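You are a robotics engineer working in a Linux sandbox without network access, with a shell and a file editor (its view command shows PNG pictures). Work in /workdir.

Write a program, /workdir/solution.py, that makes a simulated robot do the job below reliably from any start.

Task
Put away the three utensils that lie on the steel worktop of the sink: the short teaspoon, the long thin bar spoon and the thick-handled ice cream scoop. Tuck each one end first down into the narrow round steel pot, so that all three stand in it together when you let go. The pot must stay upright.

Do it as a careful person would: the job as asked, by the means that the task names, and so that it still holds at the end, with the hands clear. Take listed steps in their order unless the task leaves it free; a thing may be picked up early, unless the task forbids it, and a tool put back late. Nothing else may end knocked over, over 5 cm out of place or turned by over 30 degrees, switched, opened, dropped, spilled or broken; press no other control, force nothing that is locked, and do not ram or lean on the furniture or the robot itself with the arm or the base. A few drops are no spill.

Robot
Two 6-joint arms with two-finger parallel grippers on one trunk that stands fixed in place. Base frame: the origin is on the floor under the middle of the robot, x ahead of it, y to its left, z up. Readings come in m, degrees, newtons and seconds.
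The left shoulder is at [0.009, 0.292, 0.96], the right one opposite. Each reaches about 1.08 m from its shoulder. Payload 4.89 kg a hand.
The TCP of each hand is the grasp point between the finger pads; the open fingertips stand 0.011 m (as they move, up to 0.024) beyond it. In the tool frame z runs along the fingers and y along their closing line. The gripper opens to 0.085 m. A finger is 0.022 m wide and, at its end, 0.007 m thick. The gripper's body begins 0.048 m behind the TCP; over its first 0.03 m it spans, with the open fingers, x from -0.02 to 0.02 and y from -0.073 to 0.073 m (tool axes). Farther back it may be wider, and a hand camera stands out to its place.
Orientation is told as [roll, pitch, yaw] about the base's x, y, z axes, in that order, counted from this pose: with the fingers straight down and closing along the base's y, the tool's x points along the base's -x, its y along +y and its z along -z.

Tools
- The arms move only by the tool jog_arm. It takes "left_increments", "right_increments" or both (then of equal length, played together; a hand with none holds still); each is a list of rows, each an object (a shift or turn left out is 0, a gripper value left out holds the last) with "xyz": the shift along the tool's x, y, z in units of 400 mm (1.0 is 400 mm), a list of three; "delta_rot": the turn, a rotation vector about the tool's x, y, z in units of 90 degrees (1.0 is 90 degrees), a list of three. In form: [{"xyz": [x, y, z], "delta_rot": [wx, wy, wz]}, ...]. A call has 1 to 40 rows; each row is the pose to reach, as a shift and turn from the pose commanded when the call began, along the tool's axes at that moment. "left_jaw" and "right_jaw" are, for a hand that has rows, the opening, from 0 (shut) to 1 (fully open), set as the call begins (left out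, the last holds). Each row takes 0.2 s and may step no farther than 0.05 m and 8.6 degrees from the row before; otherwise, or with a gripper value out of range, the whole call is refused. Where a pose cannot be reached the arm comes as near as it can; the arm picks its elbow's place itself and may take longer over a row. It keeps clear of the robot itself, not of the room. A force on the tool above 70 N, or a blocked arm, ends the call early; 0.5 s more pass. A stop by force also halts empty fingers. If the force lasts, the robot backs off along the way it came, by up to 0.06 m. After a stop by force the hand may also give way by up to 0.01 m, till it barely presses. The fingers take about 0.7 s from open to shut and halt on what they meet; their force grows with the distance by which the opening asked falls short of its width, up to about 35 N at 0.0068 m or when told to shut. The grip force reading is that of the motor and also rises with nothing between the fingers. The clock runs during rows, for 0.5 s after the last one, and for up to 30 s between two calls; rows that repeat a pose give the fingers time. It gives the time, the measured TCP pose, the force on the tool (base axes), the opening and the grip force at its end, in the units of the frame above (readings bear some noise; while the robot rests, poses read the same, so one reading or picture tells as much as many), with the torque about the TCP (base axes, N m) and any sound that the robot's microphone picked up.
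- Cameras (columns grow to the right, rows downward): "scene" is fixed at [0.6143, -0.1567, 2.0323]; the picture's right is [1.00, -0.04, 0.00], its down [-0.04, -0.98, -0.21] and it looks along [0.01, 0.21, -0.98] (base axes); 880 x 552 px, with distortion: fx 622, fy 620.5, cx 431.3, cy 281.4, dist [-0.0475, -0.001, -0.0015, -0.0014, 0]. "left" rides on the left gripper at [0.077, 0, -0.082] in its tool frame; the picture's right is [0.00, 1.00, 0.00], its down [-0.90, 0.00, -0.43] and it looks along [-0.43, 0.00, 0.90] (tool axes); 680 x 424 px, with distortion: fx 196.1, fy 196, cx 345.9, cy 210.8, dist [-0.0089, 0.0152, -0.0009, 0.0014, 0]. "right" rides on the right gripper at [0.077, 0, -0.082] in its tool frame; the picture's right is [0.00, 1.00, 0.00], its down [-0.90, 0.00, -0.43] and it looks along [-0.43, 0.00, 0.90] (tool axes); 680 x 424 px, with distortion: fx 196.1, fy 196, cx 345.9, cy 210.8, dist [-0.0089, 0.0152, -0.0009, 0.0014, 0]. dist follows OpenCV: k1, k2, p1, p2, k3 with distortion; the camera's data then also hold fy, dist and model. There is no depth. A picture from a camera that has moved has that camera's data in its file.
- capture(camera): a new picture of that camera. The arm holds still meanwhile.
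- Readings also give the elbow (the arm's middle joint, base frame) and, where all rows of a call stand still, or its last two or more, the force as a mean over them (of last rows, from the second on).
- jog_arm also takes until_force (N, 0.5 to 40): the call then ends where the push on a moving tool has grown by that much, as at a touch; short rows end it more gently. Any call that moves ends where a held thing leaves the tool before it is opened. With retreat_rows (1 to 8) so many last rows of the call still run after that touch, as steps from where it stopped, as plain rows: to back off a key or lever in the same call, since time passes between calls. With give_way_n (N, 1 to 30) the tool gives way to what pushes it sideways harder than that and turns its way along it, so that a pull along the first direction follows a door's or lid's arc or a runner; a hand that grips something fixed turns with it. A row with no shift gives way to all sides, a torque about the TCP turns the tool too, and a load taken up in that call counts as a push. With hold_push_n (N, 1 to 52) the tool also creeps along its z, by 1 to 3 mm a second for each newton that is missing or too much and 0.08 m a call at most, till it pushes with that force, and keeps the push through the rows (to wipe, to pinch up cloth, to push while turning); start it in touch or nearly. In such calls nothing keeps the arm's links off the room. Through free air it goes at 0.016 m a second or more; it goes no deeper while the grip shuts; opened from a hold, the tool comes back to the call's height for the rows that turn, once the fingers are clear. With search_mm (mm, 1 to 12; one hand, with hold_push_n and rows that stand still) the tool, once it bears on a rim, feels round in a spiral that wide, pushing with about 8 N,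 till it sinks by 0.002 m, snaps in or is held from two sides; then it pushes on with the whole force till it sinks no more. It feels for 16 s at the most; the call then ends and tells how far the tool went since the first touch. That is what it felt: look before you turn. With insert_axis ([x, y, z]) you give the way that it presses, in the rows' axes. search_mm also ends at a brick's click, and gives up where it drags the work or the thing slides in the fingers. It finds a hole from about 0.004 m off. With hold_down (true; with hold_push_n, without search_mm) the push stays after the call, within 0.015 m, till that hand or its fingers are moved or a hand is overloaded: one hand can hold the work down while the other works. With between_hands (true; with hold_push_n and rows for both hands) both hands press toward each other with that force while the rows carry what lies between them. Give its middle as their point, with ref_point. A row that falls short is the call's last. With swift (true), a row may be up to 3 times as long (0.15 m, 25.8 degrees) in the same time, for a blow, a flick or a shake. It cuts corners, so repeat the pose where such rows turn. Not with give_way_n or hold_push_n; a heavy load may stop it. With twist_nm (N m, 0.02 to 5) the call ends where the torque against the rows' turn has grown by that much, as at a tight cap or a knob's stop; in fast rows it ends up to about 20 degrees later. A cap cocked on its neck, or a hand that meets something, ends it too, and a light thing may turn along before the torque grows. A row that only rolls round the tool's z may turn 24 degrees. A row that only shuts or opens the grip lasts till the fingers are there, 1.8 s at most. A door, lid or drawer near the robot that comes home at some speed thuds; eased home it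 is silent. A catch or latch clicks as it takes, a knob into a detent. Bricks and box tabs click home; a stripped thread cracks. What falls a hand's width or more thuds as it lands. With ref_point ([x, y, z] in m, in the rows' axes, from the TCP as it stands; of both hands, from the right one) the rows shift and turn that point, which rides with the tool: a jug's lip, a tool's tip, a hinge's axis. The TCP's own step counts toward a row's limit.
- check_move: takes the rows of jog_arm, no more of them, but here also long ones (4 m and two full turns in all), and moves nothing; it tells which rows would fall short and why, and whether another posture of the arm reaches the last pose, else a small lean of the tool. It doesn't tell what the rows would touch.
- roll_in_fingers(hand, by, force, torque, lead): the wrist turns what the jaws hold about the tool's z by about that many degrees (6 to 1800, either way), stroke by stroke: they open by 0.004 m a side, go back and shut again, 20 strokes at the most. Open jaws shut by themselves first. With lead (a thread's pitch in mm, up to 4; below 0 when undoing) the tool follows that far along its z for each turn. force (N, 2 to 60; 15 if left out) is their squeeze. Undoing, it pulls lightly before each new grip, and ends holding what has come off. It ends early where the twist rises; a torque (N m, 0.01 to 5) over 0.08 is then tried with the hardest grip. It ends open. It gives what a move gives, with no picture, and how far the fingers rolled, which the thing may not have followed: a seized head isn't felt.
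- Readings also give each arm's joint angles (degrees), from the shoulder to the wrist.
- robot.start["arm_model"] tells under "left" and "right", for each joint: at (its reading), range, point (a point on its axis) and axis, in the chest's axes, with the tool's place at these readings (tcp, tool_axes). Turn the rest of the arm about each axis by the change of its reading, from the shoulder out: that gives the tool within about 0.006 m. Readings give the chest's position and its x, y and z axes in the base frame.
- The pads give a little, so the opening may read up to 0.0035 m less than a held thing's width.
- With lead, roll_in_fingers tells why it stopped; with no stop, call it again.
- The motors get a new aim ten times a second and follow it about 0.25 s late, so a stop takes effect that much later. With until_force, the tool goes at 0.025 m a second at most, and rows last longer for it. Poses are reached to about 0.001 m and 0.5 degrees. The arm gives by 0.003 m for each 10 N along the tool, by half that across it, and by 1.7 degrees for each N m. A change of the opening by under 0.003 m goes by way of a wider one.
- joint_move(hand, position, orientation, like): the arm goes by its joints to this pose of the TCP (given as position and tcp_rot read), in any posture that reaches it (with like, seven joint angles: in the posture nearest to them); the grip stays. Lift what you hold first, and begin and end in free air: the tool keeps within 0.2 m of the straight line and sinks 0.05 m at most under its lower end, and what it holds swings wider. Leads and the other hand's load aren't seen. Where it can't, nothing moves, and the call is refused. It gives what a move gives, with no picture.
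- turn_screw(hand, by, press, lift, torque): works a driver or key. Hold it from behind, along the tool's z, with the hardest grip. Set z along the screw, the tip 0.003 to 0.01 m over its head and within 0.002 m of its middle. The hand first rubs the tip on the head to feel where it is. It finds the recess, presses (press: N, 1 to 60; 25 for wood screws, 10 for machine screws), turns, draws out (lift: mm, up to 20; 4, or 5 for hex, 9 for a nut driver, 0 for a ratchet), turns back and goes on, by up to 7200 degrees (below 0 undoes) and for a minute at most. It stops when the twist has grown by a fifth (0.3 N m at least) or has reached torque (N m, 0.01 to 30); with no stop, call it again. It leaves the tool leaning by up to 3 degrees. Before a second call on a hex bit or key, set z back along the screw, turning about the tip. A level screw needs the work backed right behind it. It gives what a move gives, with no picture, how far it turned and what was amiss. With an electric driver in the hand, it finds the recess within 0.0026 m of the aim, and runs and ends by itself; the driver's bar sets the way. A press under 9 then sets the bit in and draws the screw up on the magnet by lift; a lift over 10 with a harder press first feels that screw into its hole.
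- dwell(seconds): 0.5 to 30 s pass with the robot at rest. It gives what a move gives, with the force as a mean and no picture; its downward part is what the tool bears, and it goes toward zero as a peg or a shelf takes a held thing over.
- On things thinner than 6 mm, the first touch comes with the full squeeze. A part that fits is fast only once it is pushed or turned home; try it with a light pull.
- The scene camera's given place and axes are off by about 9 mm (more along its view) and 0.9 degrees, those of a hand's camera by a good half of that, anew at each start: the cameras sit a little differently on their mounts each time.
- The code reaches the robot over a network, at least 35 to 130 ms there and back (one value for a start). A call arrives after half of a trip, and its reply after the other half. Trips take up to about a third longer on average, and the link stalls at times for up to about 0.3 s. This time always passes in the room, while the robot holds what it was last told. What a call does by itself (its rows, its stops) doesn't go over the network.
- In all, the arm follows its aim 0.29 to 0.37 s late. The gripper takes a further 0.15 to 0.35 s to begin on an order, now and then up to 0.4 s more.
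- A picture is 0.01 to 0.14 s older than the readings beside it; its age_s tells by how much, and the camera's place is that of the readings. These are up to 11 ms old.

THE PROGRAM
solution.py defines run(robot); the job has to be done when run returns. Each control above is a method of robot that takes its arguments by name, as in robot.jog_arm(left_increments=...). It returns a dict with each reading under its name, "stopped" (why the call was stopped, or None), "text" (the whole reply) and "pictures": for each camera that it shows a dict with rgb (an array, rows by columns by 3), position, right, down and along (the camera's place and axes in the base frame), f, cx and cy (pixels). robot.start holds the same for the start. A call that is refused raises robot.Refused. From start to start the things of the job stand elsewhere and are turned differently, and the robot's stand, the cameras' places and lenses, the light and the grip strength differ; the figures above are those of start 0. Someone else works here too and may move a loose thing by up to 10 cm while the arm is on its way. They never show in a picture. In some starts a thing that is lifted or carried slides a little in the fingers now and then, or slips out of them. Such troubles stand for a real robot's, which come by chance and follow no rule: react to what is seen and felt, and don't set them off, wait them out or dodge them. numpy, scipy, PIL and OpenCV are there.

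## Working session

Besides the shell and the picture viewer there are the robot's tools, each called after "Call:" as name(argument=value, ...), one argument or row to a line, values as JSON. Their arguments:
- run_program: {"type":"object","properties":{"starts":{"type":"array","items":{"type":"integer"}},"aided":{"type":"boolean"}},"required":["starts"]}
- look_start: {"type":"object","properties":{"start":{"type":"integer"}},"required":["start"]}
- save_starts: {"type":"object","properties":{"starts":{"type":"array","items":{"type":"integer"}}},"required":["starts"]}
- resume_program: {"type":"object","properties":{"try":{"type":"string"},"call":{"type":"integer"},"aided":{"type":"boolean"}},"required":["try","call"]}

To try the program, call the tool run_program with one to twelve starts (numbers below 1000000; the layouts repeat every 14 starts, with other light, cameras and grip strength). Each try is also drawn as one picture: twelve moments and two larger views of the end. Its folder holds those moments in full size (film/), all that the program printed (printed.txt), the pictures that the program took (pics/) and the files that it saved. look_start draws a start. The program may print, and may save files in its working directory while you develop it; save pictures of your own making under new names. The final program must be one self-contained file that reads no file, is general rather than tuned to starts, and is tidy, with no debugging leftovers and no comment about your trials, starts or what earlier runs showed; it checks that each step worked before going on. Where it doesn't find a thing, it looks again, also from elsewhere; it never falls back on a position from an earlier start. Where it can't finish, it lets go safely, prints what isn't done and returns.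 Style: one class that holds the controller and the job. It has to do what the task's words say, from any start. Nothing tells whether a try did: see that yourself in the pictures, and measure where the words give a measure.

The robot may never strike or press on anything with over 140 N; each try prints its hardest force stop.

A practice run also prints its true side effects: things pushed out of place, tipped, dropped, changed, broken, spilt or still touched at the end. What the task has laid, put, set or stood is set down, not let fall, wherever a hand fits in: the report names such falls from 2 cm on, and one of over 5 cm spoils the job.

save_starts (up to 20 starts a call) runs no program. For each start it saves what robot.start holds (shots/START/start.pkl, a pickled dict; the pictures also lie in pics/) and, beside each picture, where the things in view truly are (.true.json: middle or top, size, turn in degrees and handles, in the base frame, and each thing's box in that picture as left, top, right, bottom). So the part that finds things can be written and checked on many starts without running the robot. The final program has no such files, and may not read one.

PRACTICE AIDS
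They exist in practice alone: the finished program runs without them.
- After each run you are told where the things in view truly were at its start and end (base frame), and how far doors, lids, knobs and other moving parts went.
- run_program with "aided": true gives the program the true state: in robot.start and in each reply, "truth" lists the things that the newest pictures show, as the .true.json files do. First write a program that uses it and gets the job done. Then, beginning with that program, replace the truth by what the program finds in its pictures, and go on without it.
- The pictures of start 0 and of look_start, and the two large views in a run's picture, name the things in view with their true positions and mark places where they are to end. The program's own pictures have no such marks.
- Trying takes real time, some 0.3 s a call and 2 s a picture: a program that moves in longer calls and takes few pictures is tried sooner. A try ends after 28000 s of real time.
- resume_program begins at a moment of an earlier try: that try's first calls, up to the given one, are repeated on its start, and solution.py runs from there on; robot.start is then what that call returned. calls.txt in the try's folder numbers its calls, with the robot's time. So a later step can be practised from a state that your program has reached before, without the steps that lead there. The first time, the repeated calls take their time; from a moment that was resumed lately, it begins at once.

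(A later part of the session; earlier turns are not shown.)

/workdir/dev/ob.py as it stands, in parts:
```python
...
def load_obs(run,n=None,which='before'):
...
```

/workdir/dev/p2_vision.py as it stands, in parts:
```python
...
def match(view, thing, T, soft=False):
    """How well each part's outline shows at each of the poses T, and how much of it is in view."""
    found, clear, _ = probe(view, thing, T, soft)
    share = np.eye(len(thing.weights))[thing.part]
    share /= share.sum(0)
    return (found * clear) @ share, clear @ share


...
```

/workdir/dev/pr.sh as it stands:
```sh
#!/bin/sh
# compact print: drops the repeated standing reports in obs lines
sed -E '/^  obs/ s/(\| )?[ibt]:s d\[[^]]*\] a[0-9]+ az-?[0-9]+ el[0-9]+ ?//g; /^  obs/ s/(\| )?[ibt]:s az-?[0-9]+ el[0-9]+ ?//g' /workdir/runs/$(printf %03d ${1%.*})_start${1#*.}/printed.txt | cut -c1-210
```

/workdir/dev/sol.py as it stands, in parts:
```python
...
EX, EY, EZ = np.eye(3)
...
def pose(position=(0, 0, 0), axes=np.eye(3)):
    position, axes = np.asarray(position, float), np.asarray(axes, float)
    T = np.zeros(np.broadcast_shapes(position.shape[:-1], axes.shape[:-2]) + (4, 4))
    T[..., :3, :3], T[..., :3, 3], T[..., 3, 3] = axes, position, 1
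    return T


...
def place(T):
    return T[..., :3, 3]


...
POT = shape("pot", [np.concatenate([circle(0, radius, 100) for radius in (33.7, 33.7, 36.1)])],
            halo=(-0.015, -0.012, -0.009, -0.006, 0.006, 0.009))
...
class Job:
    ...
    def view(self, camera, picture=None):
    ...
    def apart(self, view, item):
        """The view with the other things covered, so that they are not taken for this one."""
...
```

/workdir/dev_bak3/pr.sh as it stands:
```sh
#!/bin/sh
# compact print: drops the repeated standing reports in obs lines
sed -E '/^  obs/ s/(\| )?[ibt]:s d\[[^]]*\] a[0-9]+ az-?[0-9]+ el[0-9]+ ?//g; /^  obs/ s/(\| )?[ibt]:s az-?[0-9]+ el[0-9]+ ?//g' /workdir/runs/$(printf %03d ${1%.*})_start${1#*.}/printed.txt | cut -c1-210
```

Call:
run_program(
  starts=[28,29,30,31],
)

```text
start 28: the program ran to its end; ended at 361 s after 99 calls; force stops 0; side effects: none; picture: runs/023_start28/film.png
truly, at the start (base frame, m): ice cream scoop middle [0.874, -0.265, 0.923], turned -179.0 degrees; steel spoon pot middle [0.846, -0.108, 0.96], turned -103.0 degrees; teaspoon middle [0.753, 0.303, 0.917], turned 127.0 degrees; bar spoon middle [0.738, -0.04, 0.914], turned 104.0 degrees
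truly, at the end (base frame, m): ice cream scoop middle [0.865, -0.116, 0.998], turned -25.0 degrees; steel spoon pot middle [0.846, -0.108, 0.96], turned -103.0 degrees; teaspoon middle [0.856, -0.093, 0.979], turned -25.0 degrees; bar spoon middle [0.874, -0.143, 1.044], turned -28.0 degrees
truly, parts that move: spray bottle trigger turns from 0 (shut) to 20 (open) degrees: -0 at the start, -0 to -0 on the way, -0 at the end; top sink unit drawer slides from 0 (shut) to 475 (open) mm: 0 at the start, 0 to 0 on the way, 0 at the end; second sink unit drawer slides from 0 (shut) to 475 (open) mm: 0 at the start, 0 to 0 on the way, 0 at the end
1, 0, 3, 0, -13]
UNLOAD in pot [30] foot [-18.   7.  12.]
  obs008 [36] t=132.4 left p:l e5 | b:l e4  b0.84 p0.76
  obs009 [38] t=135.6 left p:l e4 | b:l e4  b0.67 p0.77
    fit002 standing ice 0.62 [0.5, 0.65]  
CHECKED p:l e4 | i:s az-26 el60 | b:l e4 truth pot None
PICK bar spoon right (0.055, 0, False) cost 0.0 t=135.6
  obs010 [41] t=162.7 right i:s az-26 el60 | b:l e2  b0.93
  obs011 [43] t=164.8 right i:s az-26 el60 | b:l e2  b0.86
  width 0.0041
  plan cost 1.5 lean 15 dir -10 tool az 35 el 11 v [-22, -16, 3, -20, -11, -10] foot z 0.008
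  obs012 [52] t=188.3 left p:l e4 | i:s az-26 el60  p0.78
    fit003 held bar 0.64 [0.73, 0.49]  [0, 0, 0, -1, 0, -3]
  plan cost 1.5 lean 17 dir -23 tool az 36 el 9 v [-23, -16, 2, -26, -13, -8] foot z 0.008
  obs013 [55] t=192.8 left p:l e4 | i:s az-26 el60 | b:h  p0.70
    fit004 held bar 0.62 [0.78, 0.44]  [0, 1, 0, -1, 0, -7]
    [60] t=207.4 right rows 10 pos [0.8574, -0.1564, 1.1117] F [1.1, 0.9, 1.1] gap 0.0041 :: stopped in row 6 (right hand): 
UNLOAD in pot [60] foot [-22. -16.  11.]
  obs014 [65] t=221.1 left p:l e5  p0.73
  obs015 [67] t=224.7 left p:l e5  p0.78
    fit005 standing ice 0.51 [0.45, 0.47]  
    fit006 standing bar 0.53 [0.5, 0.52]  
  obs016 [69] t=241.3 left i:s az-27 el59 | b:s az-28 el62 | t:l e5  t0.58/0.58 i0.13/0.44
CHECKED i:s az-27 el59 | b:s az-28 el62 | t:l e5 truth pot None
PICK teaspoon left (0.008, 20, False) cost 0.3 t=241.3
  obs017 [72] t=271.4 left i:s az-27 el59 | b:s az-28 el62 | t:l e2  t0.90
  obs018 [74] t=273.4 left i:s az-27 el59 | b:s az-28 el62 | t:l e2  t0.82
  width 0.0059
  plan cost 2.5 lean 5 dir 161 tool az -22 el 19 v [21, 17, 16, 19, 7, 17] foot z 0.045
  obs019 [83] t=298.5 right p:l e4 | i:s az-27 el59 | b:s az-28 el62  p0.77
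    fit007 held tea 0.48 [0.44, 0.44]  [1, 0, -1, 2, 0, -13]
  plan cost 2.3 lean 5 dir 160 tool az -20 el 17 v [20, 18, 15, 20, 5, 18] foot z 0.044
  obs020 [86] t=301.1 right p:l e4 | i:s az-27 el59 | b:s az-28 el62 | t:h  p0.74
    fit008 held tea 0.47 [0.45, 0.43]  [1, 0, 1, 7, 0, -7]
UNLOAD in pot [91] foot [21. 18. 44.]
  obs021 [96] t=324.8 right p:l e4  p0.67
  obs022 [98] t=328.0 right p:l e5  p0.63
    fit009 standing ice 0.55 [0.54, 0.47]  
    fit010 standing bar 0.51 [0.44, 0.54]  
    fit011 standing tea 0.47 [0.34, 0.45]  
CHECKED p:l e5 | i:s az-24 el65 | b:s az-28 el61 | t:s az-26 el64 truth pot None
END t 361.2 cpu 155 {'pot': 'lying', 'ice cream scoop': 'standing', 'bar spoon': 'standing', 'teaspoon': 'standing'}

start 29: the program ran to its end; ended at 1143 s after 283 calls; force stops 0; side effects: none; picture: runs/023_start29/film.png
truly, at the start (base frame, m): ice cream scoop middle [0.875, -0.051, 0.923], turned 151.0 degrees; steel spoon pot middle [0.931, 0.297, 0.96], turned 30.0 degrees; teaspoon middle [0.712, 0.367, 0.917], turned 149.0 degrees; bar spoon middle [0.652, 0.129, 0.914], turned -84.0 degrees
truly, at the end (base frame, m): ice cream scoop middle [0.949, 0.307, 0.998], turned 30.0 degrees; steel spoon pot middle [0.931, 0.297, 0.96], turned 30.0 degrees; teaspoon middle [0.835, 0.175, 0.917], turned 128.0 degrees; bar spoon middle [0.955, 0.333, 1.045], turned 31.0 degrees
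truly, parts that move: tap spout turns from 0 (shut) to 60 (open) degrees: 0 at the start, 0 to 0 on the way, 0 at the end; spray bottle trigger turns from 0 (shut) to 20 (open) degrees: -0 at the start, -0 to -0 on the way, -0 at the end; tap lever turns from 0 (shut) to 40 (open) degrees: 0 at the start, 0 to 0 on the way, 0 at the end; top sink unit drawer slides from 0 (shut) to 475 (open) mm: 0 at the start, 0 to 0 on the way, 0 at the end; second sink unit drawer slides from 0 (shut) to 475 (open) mm: 0 at the start, 0 to 0 on the way, 0 at the end; third sink unit drawer slides from 0 (shut) to 475 (open) mm: 0 at the start, 0 to 0 on the way, 0 at the end
as not seen in line with the pot
  obs055 [221] t=867.6 right p:l e7  p0.57/0.58
  obs056 [223] t=872.5 right   p0.32/0.32
  obs057 [225] t=877.2 right p:l e7  p0.59/0.61
    fit031 standing ice 0.51 [0.5, 0.39]  
    fit032 standing bar 0.31 [0.33, 0.25]  
CHECKED p:l e7 | i:s az32 el59 | b:s az55 el58 truth pot None
  plan cost 2.7 lean 5 dir -131 tool az 41 el 20 v [-7, 25, -10, 22, -7, 15] foot z 0.047
  obs058 [230] t=919.1 right p:l e7 | i:s az32 el59 | b:s az55 el58  p0.39
    fit033 held tea 0.33 [0.06, 0.43]  [2, 1, 0, 0, 0, 6]
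no way into the pot for the teaspoon as it is held
no way into the pot for the teaspoon as it is held
LAY DOWN
UNLOAD [237] foot [ 42. -97.   2.]
no way into the pot for the teaspoon
  obs059 [241] t=963.0 left p:l e3 | t:l e4  t0.78 p0.78
  obs060 [243] t=967.0 left p:l e3 | t:l e3  t1.05 p0.77
    fit034 standing ice 0.60 [0.54, 0.59]  
    fit035 standing bar 0.49 [0.49, 0.46]  
CHECKED p:l e3 | i:s az33 el66 | b:s az30 el64 | t:l e3 truth pot None
PICK teaspoon left (0.008, 20, False) cost 0.3 t=967.0
  obs061 [245] t=995.7 left p:l e3 | i:s az33 el66 | b:s az30 el64 | t:l e2  p0.66 t0.90
  obs062 [247] t=997.9 left i:s az33 el66 | b:s az30 el64 | t:l e2  t0.76
  width 0.0062
  plan cost 2.7 lean 5 dir -161 tool az 24 el 19 v [20, -17, 16, -19, 5, -18] foot z 0.045
  obs063 [257] t=1029.5 right p:l e3 | i:s az33 el66 | b:s az30 el64  p0.72
    fit036 held tea 0.34 [0.37, 0.26]  [-2, -1, 1, 2, 0, 3]
  plan cost 2.9 lean 5 dir -166 tool az 26 el 17 v [21, -17, 17, -18, 5, -17] foot z 0.046
  obs064 [260] t=1032.4 right i:s az33 el66 | b:s az30 el64 | t:h  
  obs065 [263] t=1043.2 right i:s az33 el66 | b:s az30 el64  
  obs066 [266] t=1051.7 right i:s az33 el66 | b:s az30 el64  
the teaspoon was not seen in line with the pot
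  obs067 [270] t=1065.5 right p:l e7  p0.71
  obs068 [272] t=1069.2 right p:l e7  p0.60/0.60
    fit037 standing ice 0.51 [0.39, 0.48]  
    fit038 standing bar 0.28 [0.24, 0.29]  
  obs069 [275] t=1085.8 right p:l e7 | i:s az10 el69  p0.58/0.77
    fit039 standing ice 0.57 [0.4, 0.5, 0.47]  
    fit040 standing bar 0.33 [0.23, 0.29, 0.42]  
CHECKED p:l e7 | i:s az5 el71 | b:s az34 el61 truth pot None
no way into the pot for the teaspoon as it is held
no way into the pot for the teaspoon as it is held
LAY DOWN
UNLOAD [280] foot [ -50. -173.    2.]
Not done: the teaspoon is not in the pot.
END t 1142.5 cpu 446 {'pot': 'lying', 'ice cream scoop': 'standing', 'bar spoon': 'standing', 'teaspoon': 'lying'}

start 30: the program ran to its end; ended at 358 s after 99 calls; force stops 0; side effects: none; picture: runs/023_start30/film.png
truly, at the start (base frame, m): ice cream scoop middle [0.819, -0.25, 0.923], turned -110.0 degrees; steel spoon pot middle [0.841, 0.101, 0.96], turned 139.0 degrees; teaspoon middle [0.771, 0.261, 0.917], turned 67.0 degrees; bar spoon middle [0.68, -0.004, 0.914], turned -67.0 degrees
truly, at the end (base frame, m): ice cream scoop middle [0.861, 0.095, 0.998], turned -14.0 degrees; steel spoon pot middle [0.841, 0.101, 0.96], turned 139.0 degrees; teaspoon middle [0.843, 0.117, 0.98], turned -15.0 degrees; bar spoon middle [0.903, 0.138, 1.054], turned 24.0 degrees
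truly, parts that move: spray bottle trigger turns from 0 (shut) to 20 (open) degrees: -0 at the start, -0 to -0 on the way, -0 at the end; top sink unit drawer slides from 0 (shut) to 475 (open) mm: 0 at the start, 0 to 0 on the way, 0 at the end; second sink unit drawer slides from 0 (shut) to 475 (open) mm: 0 at the start, 0 to 0 on the way, 0 at the end; tap lever turns from 0 (shut) to 40 (open) degrees: 0 at the start, 0 to 0 on the way, 0 at the end; tap spout turns from 0 (shut) to 60 (open) degrees: 0 at the start, 0 to 0 on the way, 0 at the end
| b:l e4 | t:l e6  b0.64 t0.72 p0.75
    fit003 standing ice 0.69 [0.7, 0.56]  
  obs011 [43] t=159.4 right i:s az-11 el60 | t:l e4  t0.57 i0.21/0.54
CHECKED i:s az-11 el60 | t:l e4 truth pot None
PICK bar spoon right (0.055, 0, False) cost 0.0 t=159.4
  obs012 [46] t=181.0 right i:s az-11 el60 | b:l e2  b0.70
  obs013 [48] t=183.1 right i:s az-11 el60 | b:l e2  b0.73
  width 0.0039
  plan cost 2.0 lean 17 dir -5 tool az 52 el 10 v [-18, -23, 10, -25, -8, -13] foot z 0.008
  obs014 [56] t=204.1 left p:l e4 | i:s az-11 el60 | t:l e4  p0.64 t0.61
    fit004 held bar 0.64 [0.78, 0.44]  [-7, 0, 2, -4, 0, -5]
  plan cost 1.9 lean 18 dir -7 tool az 57 el 12 v [-18, -22, 12, -26, -8, -13] foot z 0.008
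    [58] t=208.3 right rows 6 pos [0.8648, 0.0622, 1.2427] F [-0.2, 0.4, -0.8] gap 0.0001 :: stopped in row 4 (right hand): the held thing left the tool; the commanded pose is now the measured one 
UNLOAD in pot [58] foot [-14.  -8. 147.]
the bar spoon slipped out
  obs015 [62] t=217.4 left p:l e5  p0.76
  obs016 [64] t=220.8 left p:l e5 | t:l e4  t0.69 p0.80
    fit005 standing ice 0.54 [0.48, 0.53]  
    fit006 standing bar 0.64 [0.71, 0.5]  
CHECKED p:l e5 | i:s az-12 el60 | b:s az32 el52 | t:l e4 truth pot None
PICK teaspoon left (0.008, 20, False) cost 0.3 t=220.8
  obs017 [66] t=253.9 left i:s az-12 el60 | b:s az32 el52 | t:l e2  t0.61
  obs018 [68] t=255.9 left i:s az-12 el60 | b:s az32 el52 | t:l e2  t0.70
  width 0.006
  plan cost 2.6 lean 5 dir -178 tool az 4 el 19 v [11, 25, 6, 25, -2, 17] foot z 0.046
  obs019 [77] t=278.8 right p:l e6 | i:s az-12 el60 | b:s az32 el52  p0.89
    fit007 held tea 0.32 [0.24, 0.33]  [2, 0, 0, 0, 0, 6]
  plan cost 2.3 lean 5 dir -169 tool az 0 el 19 v [11, 24, 6, 23, -2, 18] foot z 0.043
  obs020 [80] t=281.3 right p:l e6 | i:s az-12 el60 | b:s az32 el52 | t:h  p0.78
    fit008 held tea 0.46 [0.26, 0.49]  [-2, -1, 1, 4, 0, 3]
UNLOAD in pot [85] foot [11. 24. 43.]
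  obs021 [90] t=304.9 right p:l e4  p0.78
  obs022 [92] t=307.4 right p:l e4  p0.74
    fit009 standing ice 0.53 [0.54, 0.41]  
    fit010 standing bar 0.57 [0.57, 0.53]  
    fit011 standing tea 0.48 [0.47, 0.22]  
  obs023 [96] t=348.1 left i:s az-14 el58 | b:s az23 el50 | t:s az3 el61  t0.10/0.55
  obs024 [98] t=351.4 left i:s az-14 el58 | b:s az23 el50 | t:s az3 el61  t0.52/0.52
CHECKED i:s az-14 el58 | b:s az23 el50 | t:s az3 el61 truth pot None
END t 358.1 cpu 161 {'pot': 'lying', 'ice cream scoop': 'standing', 'bar spoon': 'standing', 'teaspoon': 'standing'}

start 31: the program ran to its end; ended at 667 s after 205 calls; force stops 0; side effects: none; picture: runs/023_start31/film.png
truly, at the start (base frame, m): ice cream scoop middle [0.771, -0.209, 0.923], turned 118.0 degrees; steel spoon pot middle [0.684, 0.081, 0.96], turned 58.0 degrees; teaspoon middle [0.958, 0.178, 0.917], turned 22.0 degrees; bar spoon middle [0.634, -0.153, 0.914], turned 98.0 degrees
truly, at the end (base frame, m): ice cream scoop middle [0.704, 0.076, 0.999], turned -9.0 degrees; steel spoon pot middle [0.684, 0.081, 0.96], turned 58.0 degrees; teaspoon middle [0.684, 0.062, 0.98], turned 13.0 degrees; bar spoon middle [0.727, 0.096, 1.043], turned -4.0 degrees
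truly, parts that move: top sink unit drawer slides from 0 (shut) to 475 (open) mm: 0 at the start, 0 to 0 on the way, 0 at the end; spray bottle trigger turns from 0 (shut) to 20 (open) degrees: -0 at the start, -0 to -0 on the way, -0 at the end; second sink unit drawer slides from 0 (shut) to 475 (open) mm: 0 at the start, 0 to 0 on the way, 0 at the end; tap spout turns from 0 (shut) to 60 (open) degrees: 0 at the start, 0 to 0 on the way, 0 at the end; tap lever turns from 0 (shut) to 40 (open) degrees: 0 at the start, 0 to 0 on the way, 0 at the end
oot [110.  33.  75.]
the teaspoon slipped out
  obs038 [158] t=508.8 left p:l e3  p0.85
  obs039 [160] t=512.8 left p:l e4  p0.80
    fit011 standing ice 0.54 [0.45, 0.58]  
    fit012 standing bar 0.58 [0.61, 0.29]  
CHECKED p:l e4 | i:s az-9 el59 | b:s az-1 el63 truth pot None
  obs040 [162] t=537.4 left p:l e4 | i:s az-9 el59 | b:s az-1 el63 | t:l e22  p0.80 t0.80/0.34
  obs041 [164] t=542.2 left i:s az-9 el59 | b:s az-1 el63 | t:l e3  t0.62/0.62
PICK teaspoon left (0.008, 20, True) cost 0.3 t=542.2
  obs042 [166] t=558.4 left i:s az-9 el59 | b:s az-1 el63 | t:l e3  t0.53/0.53
  obs043 [168] t=561.3 left i:s az-9 el59 | b:s az-1 el63 | t:l e3  t0.45/0.55
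  width 0.006
  plan cost 4.4 lean 6 dir 118 tool az 6 el 22 v [6, -27, 4, -22, -3, -18] foot z 0.044
  obs044 [177] t=593.2 right p:l e4 | i:s az-9 el59 | b:s az-1 el63  p0.70
    fit013 held tea 0.31 [0.4, 0.05]  [4, 0, 1, 2, 0, -10]
  plan cost 4.8 lean 6 dir 119 tool az 3 el 24 v [8, -26, 5, -22, -4, -18] foot z 0.047
  obs045 [180] t=595.8 right p:l e4 | i:s az-9 el59 | b:s az-1 el63 | t:h  p0.71
    fit014 held tea 0.39 [0.49, 0.03]  [6, 0, 1, 6, 0, -15]
  plan cost 4.8 lean 6 dir 121 tool az 3 el 28 v [9, -26, 6, -22, -3, -19] foot z 0.048
  obs046 [183] t=598.4 right p:l e4 | i:s az-9 el59 | b:s az-1 el63 | t:h  p0.75
    fit015 held tea 0.54 [0.64, 0.2]  [3, 0, 1, 4, 0, -16]
  plan cost 4.6 lean 6 dir 126 tool az 3 el 25 v [8, -26, 5, -22, -5, -18] foot z 0.046
  obs047 [186] t=600.8 right p:l e4 | i:s az-9 el59 | b:s az-1 el63 | t:h  p0.71
    fit016 held tea 0.42 [0.56, 0.0]  [12, 0, -2, 4, 0, -17]
  plan cost 10.1 lean 7 dir 94 tool az 5 el 29 v [6, -27, 5, -20, -5, -18] foot z 0.048
  obs048 [189] t=603.3 right p:l e4 | i:s az-9 el59 | b:s az-1 el63 | t:h  p0.72
    fit017 held tea 0.39 [0.45, 0.12]  [5, 0, 1, 8, 0, -19]
  plan cost 4.5 lean 5 dir 126 tool az 2 el 29 v [9, -26, 6, -22, -3, -19] foot z 0.047
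  obs049 [192] t=605.9 right p:l e4 | i:s az-9 el59 | b:s az-1 el63 | t:h  p0.74
    fit018 held tea 0.47 [0.57, 0.15]  [4, 0, 1, 8, 0, -16]
UNLOAD in pot [197] foot [  9. -25.  47.]
  obs050 [202] t=629.2 left p:l e5  p0.72
  obs051 [204] t=633.1 left p:l e5  p0.65
    fit019 standing ice 0.52 [0.52, 0.42]  
    fit020 standing bar 0.60 [0.59, 0.56]  
    fit021 standing tea 0.34 [0.02, 0.34]  
CHECKED p:l e5 | i:s az-9 el60 | b:s az-3 el63 | t:s az37 el66 truth pot None
END t 666.8 cpu 269 {'pot': 'lying', 'ice cream scoop': 'standing', 'bar spoon': 'standing', 'teaspoon': 'standing'}
```

```bash
cd /workdir/dev; sh pr.sh 23.29 | cut -c1-200; cat ob.py
```

```text
ready p:l e35 | i:l e35 | b:l e35 | t:l e35 ['p0.80/0.49', 'i0.72/0.51', 'b0.75/0.51', 't1.01/0.45']
  obs000 [3] t=19.8 left p:l e3 | t:l e5  t0.73/0.73 p0.93/0.93
CHECKED p:l e3 | t:l e5 truth pot None
  obs001 [5] t=25.2 left i:l e3 | b:l e5  b0.72/0.72 i0.76/0.88
PICK ice cream scoop left (0.028, 12, True) cost 0.1 t=25.2
  obs002 [7] t=40.2 left i:l e3  i0.71
  obs003 [9] t=42.5 left i:l e3  i0.64
  width 0.0181
  plan cost 0.9 lean 22 dir 35 tool az 36 el 34 v [-17, -9, 11, 10, 6, -3] foot z 0.016
  obs004 [17] t=67.2 right p:l e3 | t:l e5  p0.63 t0.89
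    fit000 held ice 0.55 [0.47, 0.55]  [-2, 0, 1, -2, 0, -2]
  plan cost 0.8 lean 24 dir 32 tool az 35 el 34 v [-18, -6, 13, 13, 2, -1] foot z 0.016
  obs005 [20] t=70.3 right p:l e3 | i:h | t:l e5  p0.69 t0.84
    fit001 held ice 0.56 [0.49, 0.54]  [-1, 0, 0, -1, 0, -2]
    [25] t=84.6 left rows 10 pos [0.9411, 0.3078, 1.0372] F [-0.6, 0.4, 0.3] gap 0.0181 :: stopped in row 8 (left hand):  
UNLOAD in pot [25] foot [-16.  -6.  16.]
  obs006 [30] t=97.8 left p:l e4 | t:l e5  t0.89 p0.79
  obs007 [32] t=102.2 left p:l e5 | t:l e5  t0.83 p0.67
    fit002 standing ice 0.67 [0.65, 0.6]  
CHECKED p:l e5 | i:s az26 el58 | t:l e5 truth pot None
PICK bar spoon left (0.02, 0, False) cost 0.0 t=102.2
  obs008 [34] t=120.2 left | b:l e2  b0.63
  obs009 [36] t=122.3 left | b:l e2  b0.57/0.58
  width 0.004
  plan cost 3.2 lean 18 dir 32 tool az -17 el 12 v [-24, 15, 1, 30, -11, 13] foot z 0.008
  obs010 [45] t=149.8 right p:l e5 | t:l e5  p0.66 t0.72
    fit003 held bar 0.74 [0.53, 0.84]  [1, 0, 1, 1, 0, -5]
  plan cost 2.4 lean 19 dir 31 tool az -27 el 9 v [-26, 15, 1, 31, -11, 13] foot z 0.008
  obs011 [48] t=154.5 right p:l e5 | b:h | t:l e5  p0.65 t0.55
    fit004 held bar 0.64 [0.42, 0.77]  [1, 0, 1, -1, 0, 3]
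    [53] t=169.4 left rows 10 pos [0.9261, 0.3455, 1.0782] F [1.1, -0.5, -0.3] gap 0.004 :: stopped in row 7 (left hand):  
UNLOAD in pot [53] foot [-26.  14.  10.]
  obs012 [58] t=180.0 right p:l e6 | t:l e5  t0.86 p0.67
  obs013 [60] t=183.3 right p:l e6 | t:l e5  t0.96 p0.59/0.59
    fit005 standing ice 0.58 [0.57, 0.49]  
    fit006 standing bar 0.49 [0.31, 0.66]  
CHECKED p:l e6 | i:s az26 el58 | b:s az32 el64 | t:l e5 truth pot None
PICK teaspoon left (0.008, 20, False) cost 0.3 t=183.3
  obs014 [63] t=222.3 left | t:l e2  t1.00
  obs015 [65] t=224.4 left | t:l e2  t0.94
  width 0.006
  plan cost 2.3 lean 6 dir -159 tool az 21 el 18 v [21, -16, 15, -19, 4, -16] foot z 0.045
  obs016 [74] t=251.2 right p:l e7  p0.42
    fit007 held tea 0.35 [0.21, 0.37]  [0, 0, 0, 0, 0, 5]
no way into the pot for the teaspoon as it is held
no way into the pot for the teaspoon as it is held
no way into the pot for the teaspoon as it is held
LAY DOWN
UNLOAD [80] foot [ -34. -108.    2.]
no way into the pot for the teaspoon
  obs017 [84] t=291.7 left p:l e3 | t:l e4  t0.98 p0.83
  obs018 [86] t=294.8 left p:l e3 | t:l e3  t0.63 p0.89
    fit008 standing ice 0.66 [0.54, 0.7]  
    fit009 standing bar 0.51 [0.47, 0.5]  
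CHECKED p:l e3 | i:s az29 el66 | b:s az32 el64 | t:l e3 truth pot None
PICK teaspoon left (0.008, 20, True) cost 0.3 t=294.8
  obs019 [89] t=330.0 left | t:l e3  t0.71
  obs020 [91] t=332.1 left | t:l e3  t0.81
  width 0.0062
  plan cost 3.2 lean 5 dir 173 tool az 34 el 20 v [19, -17, 14, -17, 7, -17] foot z 0.044
  obs021 [100] t=359.0 right  
  obs022 [103] t=370.3 right  
  obs023 [105] t=373.6 right p:l e3  p0.59
    fit010 held tea 0.27 [0.23, 0.24]  [1, 0, 0, 5, 0, 0]
the teaspoon was not seen in line with the pot
  obs024 [109] t=378.9 right p:l e7  p0.61
  obs025 [111] t=381.9 right p:l e5  p0.68
    fit011 standing ice 0.54 [0.44, 0.52]  
    fit012 standing bar 0.38 [0.18, 0.47]  
CHECKED p:l e5 | i:s az31 el63 | b:s az35 el59 truth pot None
  plan cost 3.1 lean 5 dir -170 tool az 36 el 19 v [23, -14, 18, -15, 11, -16] foot z 0.045
  obs026 [116] t=422.7 right  
  obs027 [119] t=430.9 right p:l e5  p0.58
    fit013 held tea 0.40 [0.21, 0.4]  [0, 1, 0, 0, 0, 3]
  plan cost 3.1 lean 5 dir 178 tool az 35 el 20 v [22, -17, 17, -17, 10, -16] foot z 0.044
  obs028 [122] t=433.8 right | t:h  
  obs029 [124] t=442.7 right  
the teaspoon was not seen in line with the pot
  obs030 [128] t=457.1 right p:l e7  p0.60
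  obs031 [130] t=461.5 right p:l e7  p0.39/0.39
    fit014 standing ice 0.51 [0.47, 0.4]  
    fit015 standing bar 0.24 [0.33, 0.09]  
  obs032 [132] t=471.3 right p:l e7  p0.60
    fit016 standing ice 0.55 [0.48, 0.37, 0.49]  
    fit017 standing bar 0.29 [0.33, 0.09, 0.31]  
  obs033 [134] t=482.8 right  p0.28/0.24
    fit018 standing ice 0.55 [0.48, 0.37, 0.49]  
    fit019 standing bar 0.29 [0.33, 0.09, 0.31]  
  obs034 [136] t=495.8 right  p0.34/0.33
    fit020 standing ice 0.55 [0.48, 0.37, 0.49]  
    fit021 standing bar 0.29 [0.33, 0.09, 0.31]  
  obs035 [140] t=542.4 right  b0.24/0.21
CHECKED i:s az29 el61 truth pot None
  plan cost 2.5 lean 5 dir -161 tool az 38 el 19 v [24, -13, 19, -15, 10, -16] foot z 0.044
  obs036 [144] t=568.9 right p:l e7  p0.47
    fit022 held tea 0.40 [0.23, 0.41]  [1, 1, 0, 1, 0, 4]
no way into the pot for the teaspoon as it is held
LAY DOWN
UNLOAD [150] foot [ 49. -94.   2.]
no way into the pot for the teaspoon
  obs037 [154] t=607.2 left p:l e3 | t:l e4  t0.80 p0.81
  obs038 [156] t=611.2 left p:l e4 | t:l e3  t1.05 p0.77
    fit023 standing ice 0.58 [0.59, 0.49]  
    fit024 standing bar 0.46 [0.51, 0.4]  
CHECKED p:l e4 | i:s az32 el63 | b:s az29 el64 | t:l e3 truth pot None
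PICK teaspoon left (0.008, 20, True) cost 0.3 t=611.2
  obs039 [159] t=647.0 left | t:l e3  t0.67
  obs040 [161] t=649.1 left | t:l e3  t0.65
  width 0.0065
  plan cost 2.7 lean 6 dir -169 tool az 37 el 19 v [24, -14, 18, -15, 11, -16] foot z 0.045
  obs041 [171] t=677.2 right  
  obs042 [174] t=685.4 right p:l e4  p0.56
    fit025 held tea 0.43 [0.2, 0.45]  [1, 0, 0, 0, 0, 5]
  plan cost 2.9 lean 5 dir -172 tool az 35 el 19 v [22, -15, 17, -16, 9, -16] foot z 0.046
  obs043 [177] t=688.2 right | t:h  
  obs044 [179] t=695.2 right  
the teaspoon was not seen in line with the pot
  obs045 [182] t=703.5 right p:l e7  p0.58/0.58
  obs046 [184] t=708.4 right p:l e7  p0.36/0.30
    fit026 standing ice 0.52 [0.51, 0.39]  
    fit027 standing bar 0.33 [0.31, 0.32]  
CHECKED p:l e7 | i:s az31 el60 | b:s az32 el63 truth pot None
no way into the pot for the teaspoon as it is held
no way into the pot for the teaspoon as it is held
LAY DOWN
UNLOAD [189] foot [ -30. -103.    2.]
no way into the pot for the teaspoon
  obs047 [193] t=767.5 left p:l e3  p0.75
  obs048 [195] t=771.5 left p:l e3  p0.79
    fit028 standing ice 0.58 [0.61, 0.49]  
    fit029 standing bar 0.50 [0.5, 0.46]  
CHECKED p:l e3 | i:s az34 el65 | b:s az30 el64 truth pot None
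PICK teaspoon left (0.008, 20, True) cost 0.3 t=771.5
  obs049 [198] t=807.0 left | t:l e3  t0.70
  obs050 [200] t=809.1 left | t:l e3  t0.65
  width 0.0061
  plan cost 3.0 lean 5 dir -174 tool az 36 el 20 v [22, -15, 18, -16, 10, -16] foot z 0.044
  obs051 [209] t=834.1 right  
  obs052 [211] t=840.0 right p:l e3  p0.58
    fit030 held tea 0.41 [0.21, 0.43]  [2, 0, -1, 0, 0, 5]
  plan cost 3.2 lean 5 dir -177 tool az 36 el 20 v [22, -16, 18, -16, 8, -16] foot z 0.046
  obs053 [214] t=842.8 right | t:h  
  obs054 [217] t=851.2 right  
the teaspoon was not seen in line with the pot
  obs055 [221] t=867.6 right p:l e7  p0.57/0.58
  obs056 [223] t=872.5 right   p0.32/0.32
  obs057 [225] t=877.2 right p:l e7  p0.59/0.61
    fit031 standing ice 0.51 [0.5, 0.39]  
    fit032 standing bar 0.31 [0.33, 0.25]  
CHECKED p:l e7 | i:s az32 el59 | b:s az55 el58 truth pot None
  plan cost 2.7 lean 5 dir -131 tool az 41 el 20 v [-7, 25, -10, 22, -7, 15] foot z 0.047
  obs058 [230] t=919.1 right p:l e7  p0.39
    fit033 held tea 0.33 [0.06, 0.43]  [2, 1, 0, 0, 0, 6]
no way into the pot for the teaspoon as it is held
no way into the pot for the teaspoon as it is held
LAY DOWN
UNLOAD [237] foot [ 42. -97.   2.]
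no way into the pot for the teaspoon
  obs059 [241] t=963.0 left p:l e3 | t:l e4  t0.78 p0.78
  obs060 [243] t=967.0 left p:l e3 | t:l e3  t1.05 p0.77
    fit034 standing ice 0.60 [0.54, 0.59]  
    fit035 standing bar 0.49 [0.49, 0.46]  
CHECKED p:l e3 | i:s az33 el66 | b:s az30 el64 | t:l e3 truth pot None
PICK teaspoon left (0.008, 20, False) cost 0.3 t=967.0
  obs061 [245] t=995.7 left p:l e3 | t:l e2  p0.66 t0.90
  obs062 [247] t=997.9 left | t:l e2  t0.76
  width 0.0062
  plan cost 2.7 lean 5 dir -161 tool az 24 el 19 v [20, -17, 16, -19, 5, -18] foot z 0.045
  obs063 [257] t=1029.5 right p:l e3  p0.72
    fit036 held tea 0.34 [0.37, 0.26]  [-2, -1, 1, 2, 0, 3]
  plan cost 2.9 lean 5 dir -166 tool az 26 el 17 v [21, -17, 17, -18, 5, -17] foot z 0.046
  obs064 [260] t=1032.4 right | t:h  
  obs065 [263] t=1043.2 right  
  obs066 [266] t=1051.7 right  
the teaspoon was not seen in line with the pot
  obs067 [270] t=1065.5 right p:l e7  p0.71
  obs068 [272] t=1069.2 right p:l e7  p0.60/0.60
    fit037 standing ice 0.51 [0.39, 0.48]  
    fit038 standing bar 0.28 [0.24, 0.29]  
  obs069 [275] t=1085.8 right p:l e7  p0.58/0.77
    fit039 standing ice 0.57 [0.4, 0.5, 0.47]  
    fit040 standing bar 0.33 [0.23, 0.29, 0.42]  
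CHECKED p:l e7 | i:s az5 el71 | b:s az34 el61 truth pot None
no way into the pot for the teaspoon as it is held
no way into the pot for the teaspoon as it is held
LAY DOWN
UNLOAD [280] foot [ -50. -173.    2.]
Not done: the teaspoon is not in the pot.
END t 1142.5 cpu 446 {'pot': 'lying', 'ice cream scoop': 'standing', 'bar spoon': 'standing', 'teaspoon': 'lying'}
import sys,glob,pickle; sys.path.insert(0,'/workdir/dev')
from sol import *
import sol
np.set_printoptions(precision=2,suppress=True,linewidth=200)
SH={t.name:t for t in (POT,)+UTENSILS}
COL=dict(zip(SH,((0,255,0),(0,255,255),(0,0,255),(255,0,255))))
S0=pickle.load(open('/workdir/shots/0/start.pkl','rb'))
def folder(run):
    r,_,s=str(run).partition('.')
    return glob.glob(f'/workdir/runs/{int(r):03d}_start{s or "*"}')[0]
def load_obs(run,n=None,which='before'):
    f=run if n is None else f'{folder(run)}/obs{int(n):03d}.pkl'
    d=pickle.load(open(f,'rb')); d['pic']['rgb']=cv2.imdecode(d['pic']['rgb'],1)
    job=Job.__new__(Job); s=d[which]
    job.now=s['now']; job.arms={h:read_arm(S0,h) for h in HANDS}; job.mounts=s['mounts']
    job.items=[Record(shape=t,**s['items'][t.name]) for t in (POT,)+UTENSILS]; job.pot,*job.utensils=job.items
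    job.by={i.shape.name:i for i in job.items}
    job.load=job.by[s['load']] if s['load'] else None; job.pot_views=[]; job.pot_checked=s.get('checked',True); job.snags=[]
    job.spots=grid(np.arange(0.6,1.25,0.01),np.arange(-0.6,0.8,0.01),[WORKTOP])[None]; job.orange=np.zeros(job.spots.shape[:2])
    job.robot=Record(capture=lambda camera:dict(pictures={camera:d['pic']})); job.rng=np.random.default_rng(0)
    return job,d
def load_fit(run,n=None):
    d=pickle.load(open(run if n is None else f'{folder(run)}/fit{int(n):03d}.pkl','rb')); vs=[]
    for v in d['views']:
        rgb=cv2.imdecode(v['rgb'],1); e=edge_field(rgb,0.8)
        vs.append(Record(**{**v,'rgb':rgb,'clear':cv2.imdecode(v['clear'],0).astype(np.float32)},edges=e,soft_edges=cv2.GaussianBlur(e,(0,0),1.5)))
    d['views']=vs; return d
def count(run): return len(glob.glob(f'{folder(run)}/obs*.pkl'))
def overlay(im,view,thing,T,k,col,o=(0,0)):
    for a,b in (project(view,contour(thing,T[None],place(view.pose)))[0]-o+0.5)*k-0.5:
        m=(a+b)/2
        if np.abs(m).max()<1e4: cv2.circle(im,tuple(np.rint(m*16).astype(int).tolist()),16,col,-1,cv2.LINE_AA,4)
def base(v,k,around=None,size=None,gamma=0.7,mask=True):
    rgb=(255*(v.rgb[...,::-1]/255)**gamma); x=y=0
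    if mask: rgb=rgb+(1-v.clear[...,None])*[35,0,0]
    rgb=rgb.clip(0,255).astype(np.uint8)
    if around is not None:
        c=project(v,around); x=int(np.clip(c[0]-size[0]/2,0,rgb.shape[1]-size[0])); y=int(np.clip(c[1]-size[1]/2,0,rgb.shape[0]-size[1])); rgb=rgb[y:y+size[1],x:x+size[0]]
    return cv2.resize(rgb,None,fx=k,fy=k,interpolation=cv2.INTER_CUBIC),np.array([x,y])
def shot(job,d,k=2,around=None,size=(200,150)):
    v=job.view(d['cam']); im,o=base(v,k,around,size)
    for it in job.items:
        if it.pose is not None: overlay(im,v,it.shape,job.where(it),k,COL[it.shape.name] if it.shown else (255,128,0),o)
    return im
def sheet(ims,cols,name='/workdir/m0.png'):
    while len(ims)%cols: ims.append(np.zeros_like(ims[0]))
    cv2.imwrite(name,np.vstack([np.hstack(ims[i:i+cols]) for i in range(0,len(ims),cols)]))
def label(im,s): im=im.copy(); cv2.putText(im,s,(5,20),0,0.6,(255,255,255),2); return im
if __name__=='__main__':
    mode=sys.argv[1]; ims=[]
    for a in sys.argv[2:]:
        run,n=a.split(':')
        if mode=='fit':
            d=load_fit(run,n); T=d['result']['pose']; th=SH[d['name']]
            for v in d['views']:
                im,o=base(v,2,np.array(d['truth']['pot']['centre'])+0.07*EZ if d['kind']=='fit_standing' else place(T),(200,200)); overlay(im,v,th,T,2,COL[d['name']],o); ims.append(label(im,a))
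            continue
        job,d=load_obs(run,n,'after'); tool=job.tool(d['cam'])
        im=shot(job,d,2,place(job.pot.pose)+0.11*EZ,(200,200)) if mode=='pot' else shot(job,d,2,place(tool)+tool[:3,0]*0.03,(200,400)) if mode=='hand' else shot(job,d,1)
        ims.append(label(im,a))
    sheet(ims,min(len(ims),2 if mode=='full' else 4))
```

View /workdir/runs/023_start29/film.png

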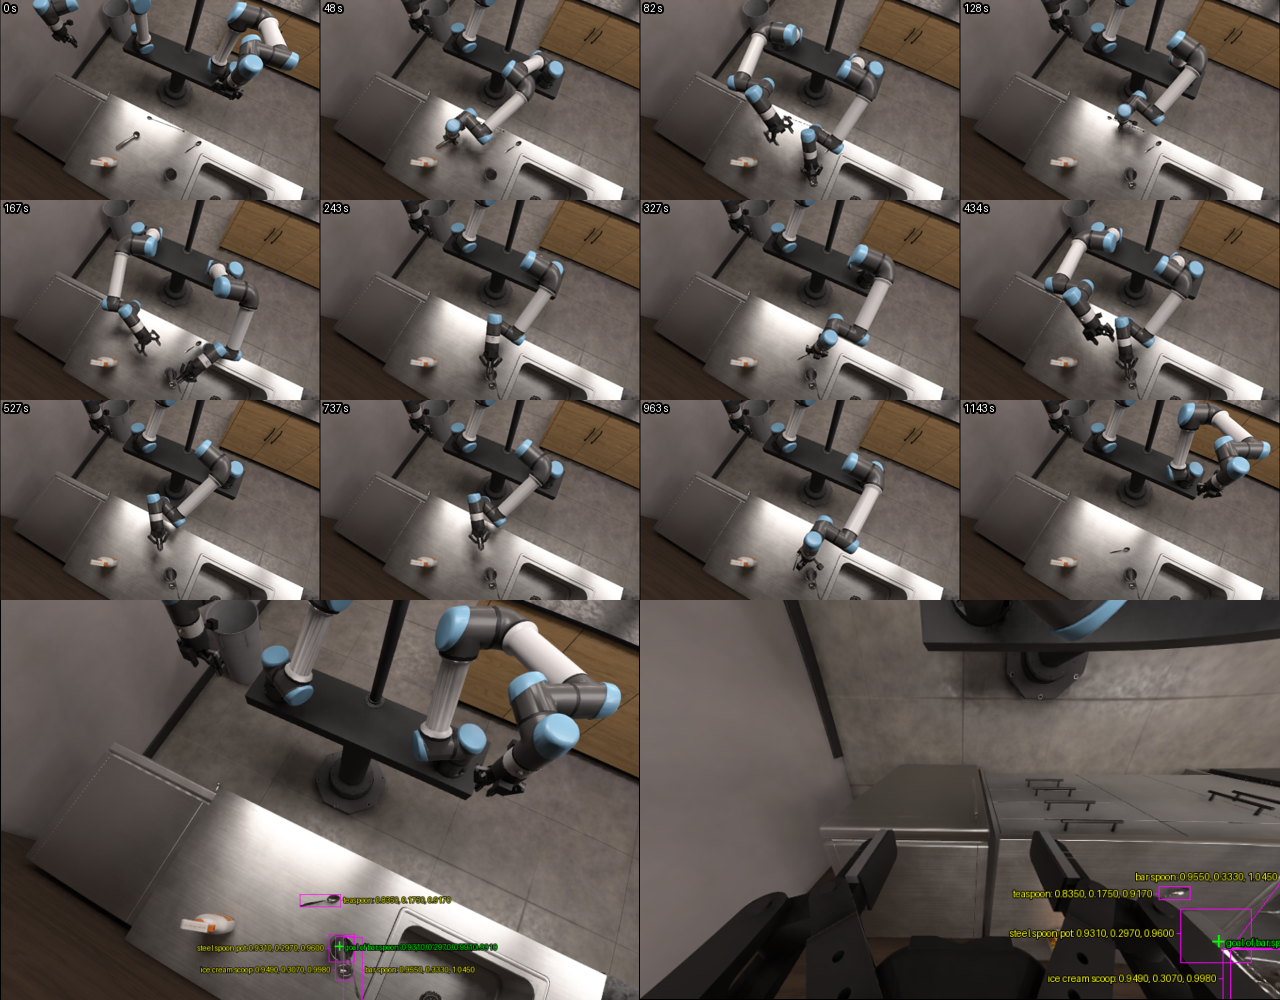

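```bash
cd /workdir/dev; python ob.py pot 23.29:16 23.29:21 23.29:22 23.29:23 23.29:26 23.29:27 23.29:28 23.29:29 23.29:36 23.29:63 23.29:64 23.29:65; python - <<'EOF'
from ob import *
for n in (4,5,10,11,16,21,22,23,26,27,28,29,36,58,63,64,65):
    job,d=load_obs('23.29',n,'after'); v=job.view(d['cam'])
    print(n, 'eye',place(v.pose).round(3),'dist',np.linalg.norm(place(v.pose)-place(job.pot.pose)-0.1*EZ).round(3),'pot',place(job.pot.pose).round(4)*1000, job.pot.shown, round(job.pot.error,4), 'in view', match(job.apart(v,job.pot),POT,job.pot.pose[None]))
EOF
```

```text
4 eye [0.81 0.07 1.34] dist 0.417 pot [930.5 298.1 910. ] True 0.0034 in view (array([[0.39]]), array([[0.9]]))
5 eye [0.81 0.07 1.34] dist 0.417 pot [930.5 298.1 910. ] True 0.0034 in view (array([[0.29]]), array([[0.84]]))
10 eye [0.83 0.11 1.2 ] dist 0.281 pot [930.5 291.6 910. ] True 0.0053 in view (array([[0.55]]), array([[0.75]]))
11 eye [0.83 0.11 1.2 ] dist 0.282 pot [931.1 292.6 910. ] True 0.0053 in view (array([[0.5]]), array([[0.7]]))
16 eye [0.85 0.02 1.32] dist 0.417 pot [926.  295.3 910. ] True 0.0072 in view (array([[0.28]]), array([[0.42]]))
21 eye [0.85 0.03 1.32] dist 0.417 pot [929.1 297.1 910. ] False 0.0035 in view (array([[0.19]]), array([[0.36]]))
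22 eye [0.78 0.08 1.33] dist 0.417 pot [929.1 297.1 910. ] False 0.0035 in view (array([[0.]]), array([[0.]]))
23 eye [0.76 0.03 1.27] dist 0.413 pot [929.1 297.1 910. ] True 0.0035 in view (array([[0.12]]), array([[0.66]]))
26 eye [0.85 0.03 1.32] dist 0.416 pot [931.9 293.4 910. ] False 0.0049 in view (array([[0.02]]), array([[0.28]]))
27 eye [0.76 0.02 1.27] dist 0.413 pot [931.9 293.4 910. ] True 0.0049 in view (array([[0.27]]), array([[0.63]]))
28 eye [0.76 0.02 1.27] dist 0.414 pot [931.9 293.4 910. ] False 0.0049 in view (array([[0.15]]), array([[0.34]]))
29 eye [0.68 0.17 1.32] dist 0.415 pot [931.9 293.4 910. ] False 0.0049 in view (array([[0.]]), array([[0.]]))
36 eye [0.64 0.27 1.3 ] dist 0.415 pot [931.7 291.8 910. ] True 0.0074 in view (array([[0.35]]), array([[0.64]]))
58 eye [0.85 0.02 1.32] dist 0.417 pot [924.8 290.5 910. ] True 0.0072 in view (array([[0.32]]), array([[0.49]]))
63 eye [0.85 0.03 1.32] dist 0.416 pot [929.  295.1 910. ] True 0.0031 in view (array([[0.35]]), array([[0.6]]))
64 eye [0.85 0.03 1.32] dist 0.415 pot [929.  295.1 910. ] False 0.0031 in view (array([[0.08]]), array([[0.3]]))
65 eye [0.81 0.11 1.28] dist 0.348 pot [929.  295.1 910. ] False 0.0031 in view (array([[0.]]), array([[0.]]))
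```

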